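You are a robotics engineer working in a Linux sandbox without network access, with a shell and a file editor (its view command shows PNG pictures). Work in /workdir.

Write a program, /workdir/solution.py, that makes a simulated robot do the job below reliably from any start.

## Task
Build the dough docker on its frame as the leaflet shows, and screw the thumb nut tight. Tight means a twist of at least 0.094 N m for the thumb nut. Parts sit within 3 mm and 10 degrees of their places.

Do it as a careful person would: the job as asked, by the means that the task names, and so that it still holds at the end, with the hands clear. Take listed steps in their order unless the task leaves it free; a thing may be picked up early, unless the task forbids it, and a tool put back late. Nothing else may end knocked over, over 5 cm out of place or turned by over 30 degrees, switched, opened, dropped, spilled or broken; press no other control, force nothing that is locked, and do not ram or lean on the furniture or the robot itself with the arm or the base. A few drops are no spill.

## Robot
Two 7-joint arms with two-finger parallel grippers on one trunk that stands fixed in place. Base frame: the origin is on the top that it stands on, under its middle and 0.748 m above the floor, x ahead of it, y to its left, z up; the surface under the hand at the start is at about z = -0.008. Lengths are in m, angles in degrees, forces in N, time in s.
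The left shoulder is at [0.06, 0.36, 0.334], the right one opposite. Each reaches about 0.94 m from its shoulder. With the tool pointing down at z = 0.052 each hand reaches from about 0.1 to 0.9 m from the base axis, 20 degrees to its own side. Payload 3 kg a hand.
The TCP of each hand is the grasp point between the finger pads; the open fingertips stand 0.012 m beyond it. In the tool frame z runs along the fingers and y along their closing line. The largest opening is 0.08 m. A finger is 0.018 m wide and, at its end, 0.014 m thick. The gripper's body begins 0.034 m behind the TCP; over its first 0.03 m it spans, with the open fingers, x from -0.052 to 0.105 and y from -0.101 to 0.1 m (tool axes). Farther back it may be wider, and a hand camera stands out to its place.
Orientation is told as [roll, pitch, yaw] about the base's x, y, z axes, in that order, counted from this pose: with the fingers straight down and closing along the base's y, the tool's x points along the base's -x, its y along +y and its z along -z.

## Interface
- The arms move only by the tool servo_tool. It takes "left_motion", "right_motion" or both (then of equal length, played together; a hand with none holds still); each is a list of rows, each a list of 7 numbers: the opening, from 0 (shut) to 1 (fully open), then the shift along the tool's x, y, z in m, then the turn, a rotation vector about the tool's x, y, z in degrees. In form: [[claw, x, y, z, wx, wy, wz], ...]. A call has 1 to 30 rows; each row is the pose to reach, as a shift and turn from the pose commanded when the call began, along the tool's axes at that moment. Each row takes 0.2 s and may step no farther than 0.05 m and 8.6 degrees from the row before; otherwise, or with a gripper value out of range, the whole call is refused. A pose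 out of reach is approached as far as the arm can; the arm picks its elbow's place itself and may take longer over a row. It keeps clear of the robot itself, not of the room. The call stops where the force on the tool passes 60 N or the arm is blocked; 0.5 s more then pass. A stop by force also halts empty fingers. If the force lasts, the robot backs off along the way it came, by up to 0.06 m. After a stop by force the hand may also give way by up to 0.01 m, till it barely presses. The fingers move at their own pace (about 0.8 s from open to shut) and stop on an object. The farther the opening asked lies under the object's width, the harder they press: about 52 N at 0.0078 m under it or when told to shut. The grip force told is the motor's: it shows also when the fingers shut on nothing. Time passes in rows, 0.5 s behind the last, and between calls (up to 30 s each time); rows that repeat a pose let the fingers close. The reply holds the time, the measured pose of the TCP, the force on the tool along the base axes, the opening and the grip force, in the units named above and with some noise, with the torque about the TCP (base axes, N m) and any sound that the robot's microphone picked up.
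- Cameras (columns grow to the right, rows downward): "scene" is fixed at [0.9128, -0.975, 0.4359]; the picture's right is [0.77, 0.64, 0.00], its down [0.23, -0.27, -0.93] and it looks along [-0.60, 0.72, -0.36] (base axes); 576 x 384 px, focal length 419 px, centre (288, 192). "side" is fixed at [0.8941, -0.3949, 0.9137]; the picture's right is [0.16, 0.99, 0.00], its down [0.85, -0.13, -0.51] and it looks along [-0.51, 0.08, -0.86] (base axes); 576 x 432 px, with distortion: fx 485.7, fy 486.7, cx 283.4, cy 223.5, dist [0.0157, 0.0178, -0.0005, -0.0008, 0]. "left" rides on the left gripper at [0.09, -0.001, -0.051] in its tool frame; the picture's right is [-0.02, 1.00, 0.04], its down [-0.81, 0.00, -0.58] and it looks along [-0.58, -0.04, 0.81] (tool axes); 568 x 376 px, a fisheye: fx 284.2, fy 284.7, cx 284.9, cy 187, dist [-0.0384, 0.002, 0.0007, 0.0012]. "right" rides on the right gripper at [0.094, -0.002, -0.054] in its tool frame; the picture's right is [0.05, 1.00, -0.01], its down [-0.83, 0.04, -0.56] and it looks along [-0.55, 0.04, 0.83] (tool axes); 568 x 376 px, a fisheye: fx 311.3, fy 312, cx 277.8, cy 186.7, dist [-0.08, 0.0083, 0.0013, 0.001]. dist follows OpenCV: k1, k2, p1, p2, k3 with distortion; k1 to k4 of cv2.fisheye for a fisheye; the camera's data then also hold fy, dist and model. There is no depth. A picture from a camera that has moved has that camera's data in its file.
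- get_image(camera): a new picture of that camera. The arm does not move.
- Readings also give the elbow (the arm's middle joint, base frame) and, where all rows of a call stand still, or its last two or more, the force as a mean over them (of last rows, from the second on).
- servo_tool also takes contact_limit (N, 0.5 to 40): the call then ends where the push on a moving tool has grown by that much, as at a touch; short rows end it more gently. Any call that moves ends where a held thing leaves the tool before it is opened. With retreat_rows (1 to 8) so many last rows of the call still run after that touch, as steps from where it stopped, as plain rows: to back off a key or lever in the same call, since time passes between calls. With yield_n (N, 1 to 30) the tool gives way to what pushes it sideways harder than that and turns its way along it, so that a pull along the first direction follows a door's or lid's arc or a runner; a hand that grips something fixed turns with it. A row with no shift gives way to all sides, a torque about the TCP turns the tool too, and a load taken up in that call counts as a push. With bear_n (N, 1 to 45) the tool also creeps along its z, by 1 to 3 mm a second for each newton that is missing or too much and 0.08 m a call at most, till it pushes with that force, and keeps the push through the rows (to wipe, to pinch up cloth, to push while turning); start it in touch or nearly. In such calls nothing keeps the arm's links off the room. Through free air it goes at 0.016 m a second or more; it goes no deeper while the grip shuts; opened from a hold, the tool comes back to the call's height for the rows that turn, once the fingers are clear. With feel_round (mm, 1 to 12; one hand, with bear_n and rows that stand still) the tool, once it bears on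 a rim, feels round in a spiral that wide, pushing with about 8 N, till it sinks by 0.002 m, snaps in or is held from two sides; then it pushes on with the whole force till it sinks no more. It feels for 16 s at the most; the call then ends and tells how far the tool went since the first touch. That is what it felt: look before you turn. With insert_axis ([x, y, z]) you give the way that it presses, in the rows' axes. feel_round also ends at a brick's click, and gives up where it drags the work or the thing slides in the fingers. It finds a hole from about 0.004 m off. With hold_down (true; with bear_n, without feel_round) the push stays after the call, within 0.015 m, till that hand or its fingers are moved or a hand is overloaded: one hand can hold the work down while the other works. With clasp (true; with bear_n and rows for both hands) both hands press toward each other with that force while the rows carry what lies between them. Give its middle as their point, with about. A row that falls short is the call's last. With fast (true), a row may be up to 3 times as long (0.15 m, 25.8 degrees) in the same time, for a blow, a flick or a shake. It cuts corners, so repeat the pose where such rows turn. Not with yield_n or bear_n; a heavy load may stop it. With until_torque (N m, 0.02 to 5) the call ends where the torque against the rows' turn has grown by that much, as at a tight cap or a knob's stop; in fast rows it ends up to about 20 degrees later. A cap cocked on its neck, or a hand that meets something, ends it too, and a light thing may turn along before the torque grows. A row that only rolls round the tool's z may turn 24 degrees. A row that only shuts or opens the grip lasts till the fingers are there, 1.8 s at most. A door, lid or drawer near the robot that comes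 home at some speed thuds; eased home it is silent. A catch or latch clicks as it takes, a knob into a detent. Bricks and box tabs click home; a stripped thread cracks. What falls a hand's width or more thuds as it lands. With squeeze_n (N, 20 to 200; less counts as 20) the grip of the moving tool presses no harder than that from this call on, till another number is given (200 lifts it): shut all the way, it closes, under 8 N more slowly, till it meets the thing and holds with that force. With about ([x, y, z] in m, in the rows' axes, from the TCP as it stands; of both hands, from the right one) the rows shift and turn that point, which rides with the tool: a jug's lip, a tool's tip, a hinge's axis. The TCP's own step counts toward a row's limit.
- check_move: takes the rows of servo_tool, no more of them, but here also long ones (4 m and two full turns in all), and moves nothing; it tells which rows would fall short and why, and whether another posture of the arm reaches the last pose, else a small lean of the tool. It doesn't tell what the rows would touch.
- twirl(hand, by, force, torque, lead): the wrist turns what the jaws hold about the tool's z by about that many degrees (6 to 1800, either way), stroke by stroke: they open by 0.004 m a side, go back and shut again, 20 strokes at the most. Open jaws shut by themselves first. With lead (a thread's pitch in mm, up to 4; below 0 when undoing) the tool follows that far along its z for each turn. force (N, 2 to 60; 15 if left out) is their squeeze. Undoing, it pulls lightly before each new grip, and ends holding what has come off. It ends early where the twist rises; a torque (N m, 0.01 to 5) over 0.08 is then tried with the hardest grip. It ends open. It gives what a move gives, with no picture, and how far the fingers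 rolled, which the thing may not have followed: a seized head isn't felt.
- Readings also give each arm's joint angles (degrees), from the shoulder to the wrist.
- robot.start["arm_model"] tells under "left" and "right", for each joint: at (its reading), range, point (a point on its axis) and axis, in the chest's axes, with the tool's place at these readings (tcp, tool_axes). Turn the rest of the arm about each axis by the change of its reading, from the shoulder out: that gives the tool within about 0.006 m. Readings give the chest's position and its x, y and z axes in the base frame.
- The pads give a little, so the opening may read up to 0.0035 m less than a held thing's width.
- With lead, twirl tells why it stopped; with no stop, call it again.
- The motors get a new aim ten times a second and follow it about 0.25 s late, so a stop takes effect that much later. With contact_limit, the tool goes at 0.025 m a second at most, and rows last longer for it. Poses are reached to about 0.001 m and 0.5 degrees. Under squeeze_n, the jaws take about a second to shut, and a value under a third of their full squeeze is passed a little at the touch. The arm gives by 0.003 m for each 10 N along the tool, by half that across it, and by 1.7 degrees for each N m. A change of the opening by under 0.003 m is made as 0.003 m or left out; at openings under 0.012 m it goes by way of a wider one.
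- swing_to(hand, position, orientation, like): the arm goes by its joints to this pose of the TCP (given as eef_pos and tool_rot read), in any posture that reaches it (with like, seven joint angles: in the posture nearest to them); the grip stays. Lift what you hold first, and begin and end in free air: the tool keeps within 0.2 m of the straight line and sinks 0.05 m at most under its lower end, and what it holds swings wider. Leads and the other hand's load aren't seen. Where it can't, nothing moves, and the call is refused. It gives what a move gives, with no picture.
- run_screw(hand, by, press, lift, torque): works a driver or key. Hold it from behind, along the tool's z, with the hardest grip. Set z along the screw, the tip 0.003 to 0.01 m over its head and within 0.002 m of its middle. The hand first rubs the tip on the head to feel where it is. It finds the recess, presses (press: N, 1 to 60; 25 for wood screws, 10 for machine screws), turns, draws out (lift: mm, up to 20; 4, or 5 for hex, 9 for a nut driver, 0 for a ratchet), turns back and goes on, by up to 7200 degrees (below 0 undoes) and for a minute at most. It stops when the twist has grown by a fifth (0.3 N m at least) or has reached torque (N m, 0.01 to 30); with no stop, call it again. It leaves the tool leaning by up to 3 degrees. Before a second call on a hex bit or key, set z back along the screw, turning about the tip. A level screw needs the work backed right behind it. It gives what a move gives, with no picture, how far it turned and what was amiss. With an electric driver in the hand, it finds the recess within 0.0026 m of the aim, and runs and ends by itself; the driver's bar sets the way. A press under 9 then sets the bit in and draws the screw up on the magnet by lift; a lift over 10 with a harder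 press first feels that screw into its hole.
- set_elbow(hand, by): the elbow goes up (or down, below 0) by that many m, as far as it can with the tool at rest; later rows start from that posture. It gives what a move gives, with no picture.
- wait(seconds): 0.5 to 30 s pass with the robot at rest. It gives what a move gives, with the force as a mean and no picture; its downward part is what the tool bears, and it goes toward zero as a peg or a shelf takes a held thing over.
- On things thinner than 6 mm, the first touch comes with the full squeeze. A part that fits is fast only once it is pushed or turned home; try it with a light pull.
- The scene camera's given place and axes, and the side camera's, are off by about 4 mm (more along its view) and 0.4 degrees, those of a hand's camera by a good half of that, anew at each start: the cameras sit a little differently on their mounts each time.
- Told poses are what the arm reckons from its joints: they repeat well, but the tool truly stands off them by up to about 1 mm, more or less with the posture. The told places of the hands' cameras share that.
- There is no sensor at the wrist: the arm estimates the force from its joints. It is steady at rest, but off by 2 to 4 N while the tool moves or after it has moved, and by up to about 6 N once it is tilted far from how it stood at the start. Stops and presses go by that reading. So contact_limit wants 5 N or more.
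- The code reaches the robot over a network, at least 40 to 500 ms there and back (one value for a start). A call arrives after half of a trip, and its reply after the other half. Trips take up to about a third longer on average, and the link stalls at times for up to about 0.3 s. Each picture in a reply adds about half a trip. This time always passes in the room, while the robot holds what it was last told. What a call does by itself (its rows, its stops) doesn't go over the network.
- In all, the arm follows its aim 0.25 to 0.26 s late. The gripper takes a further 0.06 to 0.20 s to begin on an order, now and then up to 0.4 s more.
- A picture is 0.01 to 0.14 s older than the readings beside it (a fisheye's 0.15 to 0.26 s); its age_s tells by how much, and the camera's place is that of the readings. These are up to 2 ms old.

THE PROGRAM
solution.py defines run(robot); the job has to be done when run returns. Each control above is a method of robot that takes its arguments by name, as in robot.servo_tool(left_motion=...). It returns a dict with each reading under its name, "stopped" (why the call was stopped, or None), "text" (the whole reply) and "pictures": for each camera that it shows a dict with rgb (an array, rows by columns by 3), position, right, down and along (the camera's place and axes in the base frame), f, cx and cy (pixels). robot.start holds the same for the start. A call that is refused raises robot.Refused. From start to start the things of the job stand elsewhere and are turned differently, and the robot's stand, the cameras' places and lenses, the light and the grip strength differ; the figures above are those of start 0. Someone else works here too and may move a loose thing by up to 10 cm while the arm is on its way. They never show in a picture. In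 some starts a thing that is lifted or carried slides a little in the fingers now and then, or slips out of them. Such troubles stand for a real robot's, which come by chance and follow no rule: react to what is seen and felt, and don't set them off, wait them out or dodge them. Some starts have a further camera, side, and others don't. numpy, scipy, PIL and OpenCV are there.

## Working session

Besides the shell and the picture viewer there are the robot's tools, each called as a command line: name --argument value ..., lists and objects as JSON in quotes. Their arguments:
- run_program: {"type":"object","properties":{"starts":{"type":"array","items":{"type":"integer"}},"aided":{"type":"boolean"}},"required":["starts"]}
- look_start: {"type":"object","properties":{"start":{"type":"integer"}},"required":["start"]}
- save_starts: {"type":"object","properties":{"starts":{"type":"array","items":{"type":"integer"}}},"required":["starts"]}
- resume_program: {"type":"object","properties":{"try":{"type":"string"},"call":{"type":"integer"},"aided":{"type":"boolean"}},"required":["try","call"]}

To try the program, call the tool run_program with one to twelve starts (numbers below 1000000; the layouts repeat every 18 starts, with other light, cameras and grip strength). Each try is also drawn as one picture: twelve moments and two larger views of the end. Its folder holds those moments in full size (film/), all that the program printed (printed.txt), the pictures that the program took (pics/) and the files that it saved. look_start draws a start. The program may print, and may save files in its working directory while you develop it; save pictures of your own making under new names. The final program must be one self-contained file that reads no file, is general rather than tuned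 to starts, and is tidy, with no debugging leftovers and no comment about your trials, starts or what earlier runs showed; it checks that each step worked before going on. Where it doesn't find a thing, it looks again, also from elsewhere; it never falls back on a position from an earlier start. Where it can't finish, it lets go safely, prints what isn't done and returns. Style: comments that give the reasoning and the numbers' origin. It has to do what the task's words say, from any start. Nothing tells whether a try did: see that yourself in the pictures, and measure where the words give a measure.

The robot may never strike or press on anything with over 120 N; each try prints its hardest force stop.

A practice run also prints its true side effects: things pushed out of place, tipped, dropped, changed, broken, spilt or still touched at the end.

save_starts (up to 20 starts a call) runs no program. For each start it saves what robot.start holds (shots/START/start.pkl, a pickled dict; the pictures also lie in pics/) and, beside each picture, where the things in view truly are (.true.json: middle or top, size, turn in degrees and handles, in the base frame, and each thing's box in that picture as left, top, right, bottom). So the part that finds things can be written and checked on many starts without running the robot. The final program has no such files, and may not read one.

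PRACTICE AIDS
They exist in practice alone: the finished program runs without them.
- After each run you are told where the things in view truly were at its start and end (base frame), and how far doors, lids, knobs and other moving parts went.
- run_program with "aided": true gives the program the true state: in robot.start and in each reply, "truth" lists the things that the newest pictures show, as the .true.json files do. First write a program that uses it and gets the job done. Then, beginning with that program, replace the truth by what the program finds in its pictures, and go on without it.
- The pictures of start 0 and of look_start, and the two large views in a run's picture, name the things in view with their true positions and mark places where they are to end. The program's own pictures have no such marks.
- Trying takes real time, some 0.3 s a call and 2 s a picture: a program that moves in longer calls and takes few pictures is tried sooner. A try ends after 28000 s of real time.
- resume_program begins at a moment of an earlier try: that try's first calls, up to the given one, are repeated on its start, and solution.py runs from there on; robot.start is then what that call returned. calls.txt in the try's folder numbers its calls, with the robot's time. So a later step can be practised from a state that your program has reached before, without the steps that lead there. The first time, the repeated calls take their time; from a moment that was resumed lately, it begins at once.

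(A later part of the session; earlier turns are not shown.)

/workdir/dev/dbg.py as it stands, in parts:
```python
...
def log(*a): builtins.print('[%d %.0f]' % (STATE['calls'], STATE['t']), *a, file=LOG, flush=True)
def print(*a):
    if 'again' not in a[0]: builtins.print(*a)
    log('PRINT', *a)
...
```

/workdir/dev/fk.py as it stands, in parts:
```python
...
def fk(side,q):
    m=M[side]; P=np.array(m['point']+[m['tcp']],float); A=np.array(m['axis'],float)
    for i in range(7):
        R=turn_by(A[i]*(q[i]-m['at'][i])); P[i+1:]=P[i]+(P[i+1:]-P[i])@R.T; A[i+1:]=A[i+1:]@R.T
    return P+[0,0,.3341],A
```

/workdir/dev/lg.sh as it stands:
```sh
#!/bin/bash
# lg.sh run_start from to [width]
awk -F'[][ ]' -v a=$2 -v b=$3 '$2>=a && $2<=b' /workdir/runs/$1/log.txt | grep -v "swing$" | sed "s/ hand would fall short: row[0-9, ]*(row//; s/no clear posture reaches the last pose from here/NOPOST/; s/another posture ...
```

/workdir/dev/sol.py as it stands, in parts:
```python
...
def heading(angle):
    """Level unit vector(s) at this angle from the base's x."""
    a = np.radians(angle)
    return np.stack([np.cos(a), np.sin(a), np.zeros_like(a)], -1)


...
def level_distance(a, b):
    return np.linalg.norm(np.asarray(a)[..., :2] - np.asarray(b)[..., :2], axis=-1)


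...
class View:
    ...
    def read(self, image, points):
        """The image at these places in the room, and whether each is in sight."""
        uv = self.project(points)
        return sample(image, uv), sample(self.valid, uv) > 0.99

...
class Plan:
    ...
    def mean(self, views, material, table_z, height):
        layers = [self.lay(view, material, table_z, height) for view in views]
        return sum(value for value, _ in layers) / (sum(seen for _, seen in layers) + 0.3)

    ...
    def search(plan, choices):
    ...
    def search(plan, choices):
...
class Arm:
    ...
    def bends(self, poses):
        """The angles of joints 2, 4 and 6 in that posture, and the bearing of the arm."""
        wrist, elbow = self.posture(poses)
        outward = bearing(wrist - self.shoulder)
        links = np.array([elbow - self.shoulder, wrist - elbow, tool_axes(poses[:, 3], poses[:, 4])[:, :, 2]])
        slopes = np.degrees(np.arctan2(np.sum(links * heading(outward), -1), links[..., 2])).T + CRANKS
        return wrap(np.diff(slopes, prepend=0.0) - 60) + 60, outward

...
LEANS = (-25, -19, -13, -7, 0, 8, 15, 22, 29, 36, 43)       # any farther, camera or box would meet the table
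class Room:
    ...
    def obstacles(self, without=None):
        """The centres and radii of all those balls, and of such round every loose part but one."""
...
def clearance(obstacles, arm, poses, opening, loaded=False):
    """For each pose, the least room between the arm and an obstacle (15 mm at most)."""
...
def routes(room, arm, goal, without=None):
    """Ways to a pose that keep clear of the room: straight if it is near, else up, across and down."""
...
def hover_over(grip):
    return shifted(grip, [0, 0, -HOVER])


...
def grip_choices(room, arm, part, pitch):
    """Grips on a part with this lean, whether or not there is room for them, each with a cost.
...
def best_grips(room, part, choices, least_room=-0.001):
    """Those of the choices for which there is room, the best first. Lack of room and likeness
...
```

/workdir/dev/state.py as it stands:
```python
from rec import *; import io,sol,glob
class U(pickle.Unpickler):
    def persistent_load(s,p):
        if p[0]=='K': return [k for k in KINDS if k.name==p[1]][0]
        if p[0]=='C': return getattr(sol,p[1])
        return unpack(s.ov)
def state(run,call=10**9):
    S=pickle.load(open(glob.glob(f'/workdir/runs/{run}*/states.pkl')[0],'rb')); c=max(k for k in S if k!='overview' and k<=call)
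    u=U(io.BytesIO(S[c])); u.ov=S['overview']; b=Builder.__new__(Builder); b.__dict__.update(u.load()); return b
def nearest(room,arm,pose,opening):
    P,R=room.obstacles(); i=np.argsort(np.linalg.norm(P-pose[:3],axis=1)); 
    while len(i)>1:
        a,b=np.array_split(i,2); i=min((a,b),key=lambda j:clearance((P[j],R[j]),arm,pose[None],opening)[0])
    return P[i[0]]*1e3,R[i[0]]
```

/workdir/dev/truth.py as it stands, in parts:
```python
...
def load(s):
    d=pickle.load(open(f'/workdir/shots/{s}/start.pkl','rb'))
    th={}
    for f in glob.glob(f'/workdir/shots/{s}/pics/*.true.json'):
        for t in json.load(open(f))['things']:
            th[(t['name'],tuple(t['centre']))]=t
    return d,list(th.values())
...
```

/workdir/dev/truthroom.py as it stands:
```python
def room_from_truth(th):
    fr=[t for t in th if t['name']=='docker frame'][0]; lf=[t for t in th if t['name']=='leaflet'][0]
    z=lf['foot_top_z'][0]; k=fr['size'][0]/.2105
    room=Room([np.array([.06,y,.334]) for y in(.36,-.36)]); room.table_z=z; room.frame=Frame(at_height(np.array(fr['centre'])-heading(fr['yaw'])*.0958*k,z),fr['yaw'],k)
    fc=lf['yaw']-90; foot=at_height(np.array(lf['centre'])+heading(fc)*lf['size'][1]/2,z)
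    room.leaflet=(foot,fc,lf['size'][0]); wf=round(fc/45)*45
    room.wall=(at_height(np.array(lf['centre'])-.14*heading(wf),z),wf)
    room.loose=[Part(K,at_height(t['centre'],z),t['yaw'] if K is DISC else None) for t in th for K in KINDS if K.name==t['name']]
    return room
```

```bash
cd /workdir/dev; cat > t_el.py <<'E'
import re,glob,numpy as np
R=np.array([[float(m[0]),*eval(m[1])] for f in glob.glob('../runs/02[25]_*/log.txt') for m in re.findall(r'ELBOW \w+ (\S+) (\[.*\])',open(f).read())])
for a in range(100,180,5):
    m=(R[:,4]>=a)&(R[:,4]<a+5)
    if m.any(): i=np.where(m)[0][R[m,0].argmax()]; lo=m&(R[:,2]>-40); print(a,m.sum(),R[i,:5],'| j2>-40:',lo.sum(),R[lo,0].max() if lo.any() else '')
E
python3 t_el.py; ./lg.sh 025_start138 216 222 160; cat > t_d.py <<'E'
from state import *; import sys
np.set_printoptions(precision=1)
b=state(sys.argv[1],int(sys.argv[2])); room=b.room; p=min(room.loose,key=lambda p:level_distance(p.place,[float(sys.argv[3]),float(sys.argv[4])])); print(p.place*1e3,p.spikes,p.failures); p.tried=[]
if len(sys.argv)>5: p.spikes=None
for a in b.arms:
    print(a.side,a.most_folded)
    for g in islice(best_grips(room,p,[(c,g) for pitch in LEANS for c,g in grip_choices(room,a,p,pitch)],-.02),7):
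        a.opening=a.width=g.opening; w=np.linspace(g.pose,hover_over(g.pose),5); room.loose.remove(p); cl=clearance(room.obstacles(),a,w,g.opening)
        print(' ',g.pose[3:],round(g.opening*1e3),1e3*cl,nearest(room,a,w[cl.argmin()],g.opening),a.bends(w[:1])[0][0],next(routes(room,a,w[-1]),None) is not None); room.loose.append(p)
E
python3 t_d.py 025_start138 420 .052 -.204
```

```text
100 2 [  0.254  43.1   -69.3   -29.5   104.6  ] | j2>-40: 0 
105 35 [  0.245  26.7   -61.1   -31.    106.5  ] | j2>-40: 2 0.082
110 41 [  0.169  -6.    -47.4   -25.6   110.   ] | j2>-40: 4 0.083
120 1 [  0.245 -59.8   -56.7    89.1   124.2  ] | j2>-40: 0 
125 14 [  0.158 -60.3   -41.6    37.1   125.3  ] | j2>-40: 10 0.144
130 17 [  0.199  27.7   -57.8   -27.4   133.5  ] | j2>-40: 12 0.144
135 40 [  0.266 -16.9   -60.6    62.    138.   ] | j2>-40: 34 0.187
140 13 [  0.284 -47.5   -79.9    22.1   140.5  ] | j2>-40: 5 0.151
145 22 [  0.308 -44.3   -83.9    33.5   145.   ] | j2>-40: 8 0.14
150 172 [  0.287 -42.3   -83.1    28.8   151.2  ] | j2>-40: 158 0.177
155 52 [  0.253 -41.    -88.6    18.    155.8  ] | j2>-40: 36 0.186
160 50 [  0.301 -13.9   -98.5    31.6   164.8  ] | j2>-40: 38 0.148
165 31 [  0.246   9.3   -66.2    51.3   165.8  ] | j2>-40: 17 0.207
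170 18 [  0.279  24.5   -90.3    49.3   173.8  ] | j2>-40: 5 0.182
[216 390] stacked [ 355.3 -238.5   69.5] k 0.981 share 0.83 spacer tf [ 0.7  0.5 -0.5] tilt 1 dz 0.0 yaw 0.0
[216 390] ADD 5 spiked disc
[218 395]   ELBOW right 0.095 [37.5, -35.4, 30.7, 164.5, 23.2, 49.1, 8.1]
[220 399] reach spiked disc right [  52.  -204.3   13.8] [39.7 43. ] aside 0 spare 9.8
[221 399] part [  51.  -204.9   -2.4] k 0.969 share 0.70 spiked disc tf [ 1.   0.9 -0.6] tilt 0 dyaw -0.3
[221 399] PRINT Trying again: no hand can get at the spiked disc.
[  51.  -204.9   -2.2] -4.736419257166214 1
right 180
  [55.3 43. ] 80 [ 2.  -0.9 -1.5 -0.2  2.5] (array([-15.,   0., 240.]), np.float64(0.03)) [ 17.4 169.1  35.6] True
  [55.3 43. ] 66 [ 0.7 -2.3 -3.7 -2.4 -0.3] (array([-15.,   0., 240.]), np.float64(0.03)) [ 17.7 168.7  35.6] True
  [85.3 36. ] 80 [-1.9 -1.9 -1.9 -1.9 -3.3] (array([-17.5,   0. , 260. ]), np.float64(0.03)) [ 13.4 171.   31.4] False
  [55.3 43. ] 80 [-0.2 -3.3 -5.5 -4.8 -2.8] (array([-15.,   0., 240.]), np.float64(0.03)) [ 18.  168.3  35.5] True
  [85.3 36. ] 66 [ 4.3  4.7  4.7 -1.7 -7.9] (array([-17.5,   0. , 260. ]), np.float64(0.03)) [ 13.3 171.1  31.5] True
  [145.3  43. ] 80 [-9.2 -1.9  0.1  0.1 -0.4] (array([   0. , -360. ,   57.8]), np.float64(0.09)) [ 19.  170.2  31.5] True
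  [85.3 29. ] 80 [-7.4 -0.2  2.   4.   6. ] (array([  60. , -360. ,  117.8]), np.float64(0.09)) [ 11.  175.6  22.3] True
left 145
  [-154.7  -25. ] 80 [-18.8 -13.5  -8.8  -3.6   1.9] (array([  60. , -360. ,   57.8]), np.float64(0.09)) [ 36.7 127.5   7.4] True
```

```bash
cd /workdir/dev; cat fk.py | head -30; head -c 1200 ../runs/025_start138/calls.txt | cut -c1-200; sed -n 150,243p src/40_find.py
```

```text
from sol import *; from truth import *
M=load(0)[0]['arm_model']
def fk(side,q):
    m=M[side]; P=np.array(m['point']+[m['tcp']],float); A=np.array(m['axis'],float)
    for i in range(7):
        R=turn_by(A[i]*(q[i]-m['at'][i])); P[i+1:]=P[i]+(P[i+1:]-P[i])@R.T; A[i+1:]=A[i+1:]@R.T
    return P+[0,0,.3341],A
1 0.2 s get_image
2 0.7 s get_image
3 1.5 s get_image
4 4.1 s servo_tool
5 6.1 s servo_tool
6 6.8 s get_image
7 9.9 s servo_tool
8 10.7 s get_image
9 13.8 s servo_tool
10 15.5 s swing_to
11 16.1 s get_image
12 19.2 s servo_tool
13 19.9 s get_image
14 22.3 s get_image
15 24.1 s servo_tool
16 27.5 s servo_tool
17 29.0 s swing_to
18 29.6 s get_image
19 33.0 s servo_tool
20 33.6 s get_image
21 36.8 s servo_tool
22 38.7 s swing_to
23 39.4 s get_image
24 42.6 s servo_tool
25 43.2 s get_image
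26 51.1 s check_move
27 53.9 s servo_tool
28 56.7 s servo_tool
29 58.0 s servo_tool
30 58.2 s check_move
31 61.0 s servo_tool
32 63.7 s servo_tool
33 64.8 s servo_tool
34 65.6 s get_image
35 66.0 s check_move
36 67.6 s servo_tool
37 68.2 s get_image
38 68.8 s check_move
39 70.4 s servo_tool
40 71.0 s get_image
41 83.6 s check_move
42 86.2 s servo_tool
43 88.8 s servo_tool
44 90.7 s swing_to
45 91.9 s servo_tool
46 92.2 s check_move
47 95.4 s servo_tool
48 97.2 s swing_to
49 99.8 s servo_tool
50 101.6 s servo_tool
51 102.3 s get_image
52 106.3 s servo_tool
53 108.7 s servo_tool
54 109.9 s servo_tool
55 111.9 s servo_tool
56 112.6 s get_image
57 114.3 s servo_tool
58 114.6 s check_move
59 117.6 s servo
    _, place, (yaw, _) = search(Plan(BENCH_LOW, BENCH_HIGH, 0.006), lattice(np.arange(0, 360, 5), [1.0]))
    score, place, (yaw, scale) = search(Plan(place - 0.27, place + 0.27, 0.002),
                                        lattice(yaw + span(5, 1), 1 + span(0.06, 0.03)))
    if score < 0.15:
        raise Retry("the frame was not seen")
    return Frame(at_height(place, table_z), yaw, scale)


def find_leaflet(views, table_z):
    """The leaflet's foot: the wood ends along a line some 0.4 m long, and goes on past both
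    its ends. Gives the line's middle, the way the leaflet faces and its width."""
    def search(plan, choices):
        wood = plan.mean(views, "wood", table_z, 0.0)
        depth = 3 * plan.cell

        def score(facing, half):
            def behind(*across):
                return plan.over_strip(wood, facing, (-depth, 0.0), across)

            step = plan.over_strip(wood, facing, (0.0, depth), (-half, half)) - behind(-half, half)
            left = behind(half, half + 0.05) - behind(half - 0.05, half)
            right = behind(-half - 0.05, -half) - behind(-half, 0.05 - half)
            return step * (np.maximum(left, 0) * np.maximum(right, 0)) ** 0.25

        return plan.best(score, choices)

    _, place, (facing, _) = search(Plan(BENCH_LOW, BENCH_HIGH, 0.01), lattice(np.arange(0, 360, 5), [0.2, 0.22]))
    score, place, (facing, half) = search(Plan(place - 0.32, place + 0.32, 0.003),
                                          lattice(facing + span(5, 1), 0.21 + span(0.03, 0.006)))
    if score < 0.2:
        raise Retry("the leaflet was not seen")
    return at_height(place, table_z), facing, 2 * half


def find_wall(views, table_z, leaflet):
    """The wall behind the leaflet: a point at its foot and the way it faces.

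    Its steel skirting mirrors the wood, so the edge to look for is the skirting's top.
    """
    foot, facing, width = leaflet
    options = lattice(facing + span(20, 1), np.arange(0.42 * width, 0.42 * width + 0.2, 0.005))
    sideways = np.concatenate([np.arange(0.25, 0.7, 0.015), -np.arange(0.25, 0.7, 0.015)])
    out, along = heading(options[:, :1]), heading(options[:, :1] + 90)
    line = foot + 0.05 * UP - options[:, 1:, None] * out + sideways[:, None] * along
    score = np.zeros(len(options))
    for view in views:
        before, seen = view.read(colour_maps(view, table_z)["wood"], line + 0.02 * out - 0.02 * UP)
        behind, also = view.read(colour_maps(view, table_z)["wood"], line + 0.02 * UP)
        score += np.sum((before - behind) * seen * also, 1)
    facing, depth = options[score.argmax()]
    return foot - depth * heading(facing), facing


def find_parts(views, table_z, scale, low=BENCH_LOW, high=BENCH_HIGH):
    """Loose parts: patches of a kind's colour and size with wood round them."""
    plan = Plan(low, high, 0.002)
    found = []
    for kind in KINDS:
        height, face, radius = 0.8 * kind.height * scale, kind.face * scale, kind.radius * scale
        total = weights = 0.0
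        for view in views:
            colour, seen = plan.lay(view, kind, table_z, height)
            wood, _ = plan.lay(view, "wood", table_z, height)
            around = (radius + 0.004, radius + 0.012)
            score = plan.over_ring(colour, kind.bore, face) - 0.8 * plan.over_ring(colour, *around)
            # A view counts by how many pixels it spends on the spot, and not at all
            # where it only grazes the spot or sees no wood near it.
            ray = view.position - plan.points - table_z * UP
            steepness = unit(ray)[..., 2]
            pixels = np.pi * (face * view.focal[0]) ** 2 * steepness / np.sum(ray ** 2, -1)
            weight = (ramp(pixels, 5, 120) * ramp(steepness, 0.33, 0.45)
                      * ramp(plan.over_ring(wood, *around), 0.35, 0.65)
                      * ramp(plan.over_ring(seen, 0, face), 0.7, 1.0))
            total, weights = total + weight * score, weights + weight
        score = total / (weights + 0.1) * (plan.over_ring(np.ones_like(seen), *around) > 0.99)
        for cell in np.argwhere((score > 0.4) & (score == ndimage.maximum_filter(score, 9))):
            found.append((score[tuple(cell)], Part(kind, plan.points[tuple(cell)] + table_z * UP)))
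    parts = []
    for _, part in sorted(found, key=lambda entry: -entry[0]):
        if all(level_distance(part.place, other.place) > 0.8 * (part.kind.radius + other.kind.radius)
               for other in parts):
            parts.append(part)
    return parts


def wood_share(views, table_z, places, radius):
    """How much bare wood shows within this radius of each place; what is out of sight is not wood."""
    spots = np.vstack([share * radius * heading(np.arange(0, 360, 30)) for share in (0.6, 1.0)])
    wood = sight = 0.0
    for view in views:
        value, seen = view.read(colour_maps(view, table_z)["wood"], places[..., None, :] + spots)
        wood, sight = wood + value * seen, sight + seen
    return np.mean(wood / np.maximum(sight, 1), -1)
```

```bash
cd /workdir/dev; cat > t_el2.py <<'E'
from fk import *; import re,glob; exec(open('truthroom.py').read())
out=[]
for f in sorted(glob.glob('../runs/02[25]_*/log.txt')):
    s=int(f.split('start')[1].split('/')[0]); L=s%18; room=room_from_truth(load(L if L!=1 else 19)[1]); w=[]
    for c,side,e,q in re.findall(r'\[(\d+) \d+\] +ELBOW (\w+) (\S+) (\[.*\])',open(f).read()):
        P,A=fk(side,eval(q)); w.append((round(float((P[3]-room.wall[0])@heading(room.wall[1])),3),int(c),side,eval(q)[:4]))
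    out.append((min(w),s,L,[round(float((h-room.wall[0])@heading(room.wall[1])),2) for h in room.shoulders]))
for o in sorted(out)[:12]: print(o)
E
python3 t_el2.py
```

```text
((0.033, 473, 'left', [97.5, -66.4, -36.9, 174.1]), 138, 12, [0.27, 0.78])
((0.145, 793, 'left', [92.6, -39.2, -24.2, 137.1]), 138, 12, [0.27, 0.78])
((0.164, 645, 'right', [86.1, -37.2, -21.4, 135.6]), 131, 5, [0.78, 0.27])
((0.254, 11, 'left', [58.6, -37.5, -28.3, 138.1]), 136, 10, [0.32, 0.83])
((0.254, 11, 'left', [58.6, -37.5, -28.2, 138.1]), 136, 10, [0.32, 0.83])
((0.353, 279, 'left', [32.0, -29.8, 27.2, 128.9]), 132, 6, [0.29, 0.8])
((0.508, 650, 'left', [24.5, -90.3, 49.3, 173.8]), 143, 17, [0.34, 0.85])
((0.582, 62, 'left', [24.0, 29.5, -42.5, 149.3]), 151, 7, [0.79, 0.8])
((0.596, 247, 'right', [-13.8, 19.7, -24.0, 162.1]), 139, 13, [0.76, 0.76])
((0.609, 131, 'right', [29.4, 28.3, -24.0, 143.0]), 159, 15, [0.3, 0.81])
((0.62, 51, 'left', [31.3, 20.9, -32.9, 160.3]), 151, 7, [0.79, 0.8])
((0.674, 1277, 'right', [-60.3, -41.6, 37.1, 125.3]), 160, 16, [0.26, 0.76])
```

```bash
cd /workdir; cat runs/023_start134/solution.py | head -40; cat runs/023_start134/printed.txt | cut -c1-200 | head -20; head -3 runs/023_start134/calls.txt
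```

```text
import numpy as np
from scipy.spatial.transform import Rotation
def run(robot):
    R=Rotation.from_euler('xyz',robot.start['left_tool_rot'],degrees=True).as_matrix()@np.diag([-1,1,-1.])
    def go(ds,**k):
        o=robot.servo_tool(left_motion=[[.4,*map(float,R.T@[0,0,-d/1e3]),0,0,0] for d in ds],**k)
        print(len(ds),ds[-1],o['left_eef_pos'],o['left_force'],o['left_ft_torque'],round(o['left_joint angles'][2]),(o['stopped'] or '')[:60]); return o
    print(robot.start['left_eef_pos'],robot.start['left_force'])
    go(list(range(1,15)),contact_limit=6)
    for i in range(3):
        go([-2,-5,-5]); go(list(range(1,15)),contact_limit=6)
    go([-2,-5,-5])
    for i in range(8): go([1,1])
    robot.get_image(camera='scene')
[0.0182, 0.1443, 0.0167] [-1.0, 1.2, -0.8]
14 14 [0.018, 0.1444, 0.0119] [-0.8, 1.4, -2.6] [-0.13, 0.08, -0.09] 120 stopped in row 9 (left hand): the force on the tool passed i
3 -5 [0.0182, 0.1445, 0.0166] [-0.9, -0.1, -2.8] [-0.05, -0.1, 0.07] 118 
14 14 [0.0187, 0.1448, 0.0119] [-1.3, 0.6, 0.1] [-0.01, -0.19, 0.12] 120 stopped in row 8 (left hand): the force on the tool passed i
3 -5 [0.0188, 0.1445, 0.0164] [-0.3, 1.0, 0.5] [-0.11, -0.06, 0.08] 118 
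14 14 [0.0191, 0.1449, 0.0118] [-0.7, 0.6, -0.2] [0.03, -0.12, 0.03] 120 stopped in row 8 (left hand): the force on the tool passed i
3 -5 [0.0193, 0.1446, 0.0163] [-2.0, 1.5, 0.3] [-0.12, -0.37, -0.23] 118 
14 14 [0.0196, 0.1451, 0.0118] [-1.5, 1.1, 0.0] [-0.23, -0.06, -0.05] 120 stopped in row 7 (left hand): the force on the tool passed i
3 -5 [0.0196, 0.1448, 0.0164] [-0.3, 2.4, -0.3] [-0.32, 0.03, 0.04] 118 
2 1 [0.0196, 0.1448, 0.0155] [-1.1, 1.9, 0.2] [-0.22, -0.09, 0.04] 119 
2 1 [0.0198, 0.1448, 0.0141] [-1.7, 1.9, 0.2] [-0.2, -0.19, 0.02] 119 
2 1 [0.0197, 0.1448, 0.0134] [-0.6, 1.7, 0.7] [-0.2, -0.02, 0.1] 120 
2 1 [0.0197, 0.1449, 0.0123] [-1.3, 0.8, 0.7] [-0.14, -0.14, 0.04] 120 
2 1 [0.0195, 0.1447, 0.0117] [-1.5, 0.6, 0.1] [-0.09, -0.15, -0.04] 120 
2 1 [0.0197, 0.1445, 0.0117] [-0.9, 2.3, -0.6] [-0.18, -0.06, 0.04] 120 stopped in row 2 (left hand): the force on the tool passed i
2 1 [0.0196, 0.1444, 0.0119] [-1.0, 1.2, -0.7] [-0.11, -0.09, -0.12] 120 stopped in row 2 (left hand): the force on the tool passed i
2 1 [0.0196, 0.1444, 0.0118] [0.4, 0.4, -3.0] [0.08, 0.18, -0.01] 120 stopped in row 2 (left hand): the force on the tool passed i
1 0.2 s get_image
2 0.8 s get_image
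3 1.7 s get_image
```

```bash
cd /workdir; cat > solution.py <<'E'
import numpy as np
from scipy.spatial.transform import Rotation
def run(robot):
    s='left' if robot.start['left_eef_pos'][2]<.1 else 'right'
    R=Rotation.from_euler('xyz',robot.start[s+'_tool_rot'],degrees=True).as_matrix()@np.diag([-1,1,-1.])
    def go(ds,**k):
        return robot.servo_tool(**{s+'_motion':[[.41,*map(float,R.T@[0,0,-d/1e3]),0,0,0] for d in ds]},**k)
    print(robot.start[s+'_joint angles'])
    for step in (1,1,1,.5,.5,.5,.25,.25,.25):
        o=go(list(np.arange(1,25 if step<1 else 13)*step),contact_limit=6); t=o['stopped'] or ''
        print(step,o[s+'_eef_pos'][2],o[s+'_force'][2],t[t.find('limit at'):][:15] if 'limit at' in t else 'touch' if t else None); go([-2,-4,-4])
E
```

```text
(no output)
```

resume_program --try "025_start153" --call 120 --aided true

```text
start 153: the program ran to its end; ended at 227 s after 18 calls; force stops 1, the hardest at 60 N; side effects: the hand isn't clear of pricker spacer; picture: runs/026_start153/film.png
truly, at the start (base frame, m): end bush middle [0.575, -0.257, -0.005], turned -153.0 degrees; spiked disc middle [0.284, -0.108, -0.004], turned -93.0 degrees; spacer middle [0.696, -0.343, -0.004], turned 91.0 degrees; spiked disc middle [0.189, 0.024, -0.004], turned 55.0 degrees; spacer middle [0.649, -0.41, -0.004], turned 37.0 degrees; spiked disc middle [0.402, -0.112, -0.004], turned -105.0 degrees; spacer middle [0.418, -0.296, -0.004], turned 48.0 degrees; spiked disc middle [0.409, 0.031, -0.004], turned 70.0 degrees; spacer middle [0.495, -0.097, -0.004], turned 50.0 degrees; spiked disc middle [0.691, -0.56, -0.004], turned -148.0 degrees; spacer middle [0.564, -0.143, -0.004], turned 77.0 degrees; spiked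 disc middle [0.285, -0.284, -0.004], turned -151.0 degrees; end bush middle [0.651, -0.343, -0.005], turned -26.0 degrees; thumb nut middle [0.457, -0.408, 0.001], turned -63.0 degrees; docker frame middle [0.5, -0.294, 0.084], turned -49.0 degrees; leaflet middle [0.738, -0.058, 0.129], turned -47.0 degrees
truly, at the end (base frame, m): end bush middle [0.437, -0.221, 0.028], turned 178.0 degrees; spiked disc middle [0.284, -0.108, -0.004], turned -93.0 degrees; spacer middle [0.696, -0.343, -0.004], turned 91.0 degrees; spiked disc middle [0.189, 0.024, -0.004], turned 55.0 degrees; spacer middle [0.649, -0.41, -0.004], turned 37.0 degrees; spiked disc middle [0.437, -0.221, 0.037], turned -109.0 degrees; spacer middle [0.418, -0.296, -0.004], turned 48.0 degrees; spiked disc middle [0.409, 0.031, -0.004], turned 70.0 degrees; spacer middle [0.495, -0.097, -0.004], turned 50.0 degrees; spiked disc middle [0.691, -0.56, -0.004], turned -148.0 degrees; spacer middle [0.564, -0.143, -0.004], turned 77.0 degrees; spiked disc middle [0.285, -0.284, -0.004], turned -151.0 degrees; end bush middle [0.651, -0.343, -0.005], turned -26.0 degrees; thumb nut middle [0.457, -0.408, 0.001], turned -63.0 degrees; docker frame middle [0.5, -0.294, 0.084], turned -49.0 degrees; leaflet middle [0.738, -0.058, 0.129], turned -47.0 degrees
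[-5.1, 24.0, 20.3, 160.6, 32.0, -12.3, -45.0]
1 0.0044 1.5 limit at 60 N (
1 0.0043 -0.1 touch
1 0.0042 -0.3 touch
0.5 0.0041 0.0 touch
0.5 0.0045 0.7 touch
0.5 0.0042 1.2 touch
0.25 0.0042 1.5 touch
0.25 0.0042 0.8 touch
0.25 0.0043 1.6 touch
```

resume_program --try "022_start134" --call 365 --aided true

```text
start 134: the program ran to its end; ended at 706 s after 18 calls; force stops 8, the hardest at 145 N; side effects: the hand isn't clear of pricker spacer; picture: runs/027_start134/film.png
truly, at the start (base frame, m): end bush middle [0.432, 0.37, 0.001], turned -96.0 degrees; spiked disc middle [0.765, 0.302, 0.003], turned 68.0 degrees; spacer middle [0.209, 0.026, 0.002], turned 125.0 degrees; spiked disc middle [0.657, 0.245, 0.003], turned -48.0 degrees; spacer middle [0.577, 0.323, 0.002], turned 161.0 degrees; spiked disc middle [0.467, 0.054, 0.003], turned 168.0 degrees; spacer middle [0.314, 0.017, 0.002], turned -97.0 degrees; spiked disc middle [0.184, 0.178, 0.003], turned 65.0 degrees; spacer middle [0.018, 0.144, 0.002], turned 124.0 degrees; spiked disc middle [0.409, 0.004, 0.003], turned 139.0 degrees; spacer middle [0.332, -0.035, 0.002], turned 68.0 degrees; spiked disc middle [0.466, 0.45, 0.003], turned 38.0 degrees; end bush middle [0.263, 0.038, 0.001], turned -10.0 degrees; thumb nut middle [0.378, 0.263, 0.008], turned -163.0 degrees; leaflet middle [0.632, -0.068, 0.131], turned -139.0 degrees; docker frame middle [0.363, 0.125, 0.086], turned -141.0 degrees
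truly, at the end (base frame, m): spiked disc middle [0.765, 0.302, 0.003], turned 68.0 degrees; spiked disc middle [0.435, 0.181, 0.08], turned -51.0 degrees; spiked disc middle [0.435, 0.181, 0.042], turned -170.0 degrees; spiked disc middle [0.435, 0.181, 0.1], turned 69.0 degrees; spacer middle [0.018, 0.144, 0.002], turned 124.0 degrees; spiked disc middle [0.435, 0.181, 0.061], turned -113.0 degrees; spiked disc middle [0.435, 0.18, 0.119], turned 38.0 degrees; end bush middle [0.263, 0.038, 0.001], turned -10.0 degrees; thumb nut middle [0.378, 0.263, 0.008], turned -163.0 degrees; docker frame middle [0.363, 0.125, 0.086], turned -142.0 degrees
[3.2, -32.4, 118.2, 167.6, 83.5, 41.1, -27.9]
1 0.0119 -2.6 limit at 145 N 
1 0.0134 4.2 limit at 144 N 
1 0.0126 0.2 limit at 129 N 
0.5 0.0132 3.5 limit at 128 N 
0.5 0.0119 0.4 limit at 60 N (
0.5 0.0118 -1.1 limit at 60 N (
0.25 0.0119 -1.5 limit at 75 N (
0.25 0.0117 0.0 touch
0.25 0.0119 -1.1 limit at 60 N (
```

```bash
cd /workdir/dev; cat > t_tz.py <<'E'
import re,glob,numpy as np
np.set_printoptions(precision=1,suppress=True,linewidth=200)
A=[]
for f in sorted(glob.glob('../runs/02[25]_*/log.txt')):
    last=None; Z=[]
    for l in open(f):
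        if m:=re.search(r'\] frame \[(.*?)\]',l): z0=float(m[1].split()[2])
        if m:=re.search(r'\] reach .* (left|right) \[(.*?)\] \[(.*?)\]',l): last=(m[1],float(m[3].split()[1]))
        if (m:=re.search(r"servo_tool \{'contact_limit': 6\} \[(.*?)\]",l)) and last:
            p=np.array(m[1].split(),float); a=np.radians(abs(last[1])); r=np.hypot(p[0]-60,p[1]-(360 if last[0]=='left' else -360))
            if p[2]<30: Z.append((p[2]-12.4*np.cos(a)-9*np.sin(a),last[1],r))
            last=None
    if len(Z)<5: continue
    Z=np.array(Z); up=Z[:,1]==0
    if up.sum()<3: continue
    m=np.median(Z[up,0]); A.append(Z-[m,0,0]); print(f[8:20],'frame %.1f'%(z0-m),'up',np.ptp(Z[up,0]).round(1),'lean',np.array([Z[~up,0].min(),Z[~up,0].max()])-m, end=' | ' if len(A)%2 else '\n')
A=np.vstack(A); print()
for p in np.unique(A[:,1]): m=A[:,1]==p; print(p,m.sum(),A[m,0].mean().round(2),A[m,0].std().round(2),end='; ')
print()
for r in range(200,800,100): m=(A[:,1]==0)&(A[:,2]>r)&(A[:,2]<r+100); print(r,m.sum(),A[m,0].mean().round(2),A[m,0].std().round(2),end='; ')
E
python3 t_tz.py 2>/dev/null
```

```text
022_start126 frame -0.1 up 0.5 lean [-0.3  0.2] | 022_start132 frame -0.3 up 0.8 lean [-0.1  0.6]
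022_start134 frame 0.8 up 0.5 lean [-0.   0.1] | 022_start136 frame -0.6 up 0.4 lean [-0.3  0.3]
022_start138 frame -0.4 up 0.3 lean [-0.   0.3] | 022_start139 frame 0.8 up 1.6 lean [-0.4  1.2]
022_start143 frame 0.7 up 1.3 lean [-0.7  0.2] | 022_start145 frame 1.3 up 0.2 lean [-0.4  0.1]
022_start146 frame 0.1 up 0.7 lean [-0.3  0.1] | 022_start147 frame 0.2 up 0.5 lean [-0.3  0.1]
025_start131 frame 1.4 up 1.2 lean [-0.  3.] | 025_start134 frame 0.4 up 0.4 lean [-0.1  0.2]
025_start136 frame -0.2 up 0.4 lean [-0.2  0.2] | 025_start138 frame -0.5 up 0.4 lean [-0.2  0.2]
025_start145 frame 1.0 up 0.6 lean [-0.4  3.8] | 025_start148 frame -2.0 up 0.8 lean [-0.3  3.8]
025_start151 frame 0.5 up 0.3 lean [-0.1  2.7] | 025_start153 frame -0.4 up 0.4 lean [-0.2  3.3]
025_start155 frame 0.3 up 0.5 lean [-0.3  3.4] | 025_start158 frame 1.1 up 0.2 lean [-0.2  4.6]
025_start159 frame 0.7 up 0.5 lean [-0.2  3.6] | 025_start160 frame -0.2 up 4.0 lean [-0.2  2.8]

-25.0 9 0.08 0.15; -19.0 11 -0.04 0.23; -13.0 7 0.08 0.23; -7.0 8 0.04 0.29; 0.0 307 0.02 0.3; 8.0 50 0.14 0.82; 15.0 28 0.03 0.74; 22.0 14 1.22 1.6; 29.0 18 0.86 1.4; 36.0 9 0.96 1.55; 43.0 18 -0.07 0.24; 
200 0 nan nan; 300 98 0.05 0.41; 400 104 -0.02 0.18; 500 78 -0.0 0.2; 600 21 0.15 0.37; 700 6 -0.02 0.29; 
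```

```bash
cd /workdir/dev; grep -h -B5 -A1 "slipped out" ../runs/025_start13[14]/log.txt | grep -v "swing\|ELBOW\|PRINT\| part " | sed 's/ F \[.*\] w / w /; s/; the commanded.*//; s/ exp .*//' | cut -c1-170; ./lg.sh 025_start160 0 2000 | grep -B3 -A1 "could not make room"; grep -h "PRINT\|ADD" ../runs/025_start160/log.txt | cut -c1-60 | tail -13
```

```text
[398 672] reach spiked disc right [186.1 169.8   5. ] [96.5  0. ] aside 0 spare 13.6
[401 679]   servo_tool {'contact_limit': 6} [186.  169.7   4.4] w 0.0666 touch
[404 682] held [185.9 168.5  -7.8] k 1.059 share 0.55 spiked disc true-fit [ 0.1  0.5 -0.2] tilt 0 dyaw -0.9
[407 687]   servo_tool {} [300.9 202.6 226.5] w 0.0344 heard: thud | stopped in row 9 (right hand): the held thing left the tool
--
[244 445] reach spiked disc left [182.  180.6  13.6] [-66.4  29. ] aside 0 spare 15.0
[247 448] reach spiked disc left [183.8 178.6  13.3] [-55.  22.] aside 0 spare 15.0
[254 460]   servo_tool {} [228.9  72.1 231.9] w 0.0 heard: thud | stopped in row 7 (left hand): the held thing left the tool
--
[366 658] reach spacer left [ 26.6 166.6  13.6] [-21.4  43. ] aside 24 spare 7.2
[367 658]   gone thumb nut [-66.   16.6]
[376 678]   servo_tool {} [250.8 -51.8  58.1] w 0.0 stopped in row 7 (left hand): the held thing left the tool
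[382 687]   new spacer [126.   36.2] err 2
--
[391 704]   servo_tool {'contact_limit': 6} [121.9  31.7  12. ] w 0.033 touch
[394 709]   servo_tool {} [139.8  39.8  69.7] w 0.0 stopped in row 5 (left hand): the held thing left the tool
[399 716]   new spacer [224.   95.2] err 1
[694 421]   servo_tool {'contact_limit': 6} [ 232.4 -284.     8.9] w 0.0488 touch
[698 425]   check left 2:  the other arm; short by 0.02 m and 3.0; OTHERPOST)
   (+17)
[715 425] PRINT Trying again: the left arm could not make room.
[717 432] reach spiked disc left [ 172.  -189.3    6.5] [-106.9    0. ] aside 0 spare 13.7
[946 810] ADD 9 spiked disc
[993 887] ADD 10 spacer
[1035 957] ADD 11 spiked disc
[1215 1196] PRINT Trying again: no hand can get at the spike
[1215 1196] PRINT Trying again: no hand can get at the spike
[1215 1196] PRINT Trying again: no hand can get at the spike
[1215 1196] PRINT Trying again: no hand can get at the spike
[1215 1196] PRINT Trying again: no hand can get at the spike
[1215 1196] PRINT Trying again: no hand can get at the spike
[1252 1252] PRINT Trying again: the spiked disc is no longer
[1379 1458] ADD 12 end bush
[1407 1501] ADD 13 thumb nut
[1477 1792] PRINT Done: all parts are on the axle, and the t
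```

```bash
cd /workdir/dev; ./lg.sh 025_start160 40 760 105 | grep -v "ELBOW\| part \|held\|over\|tip\|servo_tool\|stacked" | awk '{k=$3; if (k=="check"||$1~/^\(\+/) {c++; if(c<3) print} else {c=0; print}}' | head -60
```

```text
[40 66] frame [ 339.2 -162.8   -7.1] k 0.959 share 0.46 tf [-0.6 -0.3  1. ] k 0.955 dyaw -0.1 tilt 0
[40 66]   parts [2, 6, 5, 1]
[40 66] ADD 0 end bush
[44 86] reach end bush right [386.  -66.    7.5] [43.1  8. ] aside 0 spare 10.6
[59 110] reach end bush right [385.1 -37.1   6.4] [43.1  0. ] aside 0 spare 13.7
[79 141] ADD 1 spiked disc
[89 162] reach spiked disc left [ 308.  -298.     6.4] [13.1  0. ] aside 0 spare 10.6
[92 165] reach spiked disc left [ 307.6 -294.9    6.4] [14.5  0. ] aside 0 spare 12.0
[114 202] ADD 2 spacer
[118 209] reach spacer left [ 230.  -178.5    6.7] [-136.9    0. ] aside 0 spare 13.6
[138 240] ADD 3 spiked disc
[141 246] reach spiked disc left [ 234.  -288.6    8.2] [-121.9  -13. ] aside 0 spare 11.5
[144 249] reach spiked disc left [ 232.1 -285.2    8.2] [-115.8  -13. ] aside 0 spare 13.1
[151 261]   check left 2:  the other arm; short by 0.01 m and 1.0; OTHERPOST)
   (+260)
[420 338] reach spiked disc left [ 231.6 -285.1    9.1] [-101.1  -25. ] aside 0 spare 12.1
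[427 350]   check left 2:  the other arm; short by 0.022 m and 3.0; OTHERPOST)
   (+263)
[715 425] PRINT Trying again: the left arm could not make room.
[717 432] reach spiked disc left [ 172.  -189.3    6.5] [-106.9    0. ] aside 0 spare 13.7
[720 434] reach spiked disc left [ 168.5 -179.3    6.5] [-109.2    0. ] aside 0 spare 15.0
[741 467] ADD 4 spacer
[750 485] reach spacer right [ 470.  -153.5    9.4] [73.1 29. ] aside 0 spare 11.8
```

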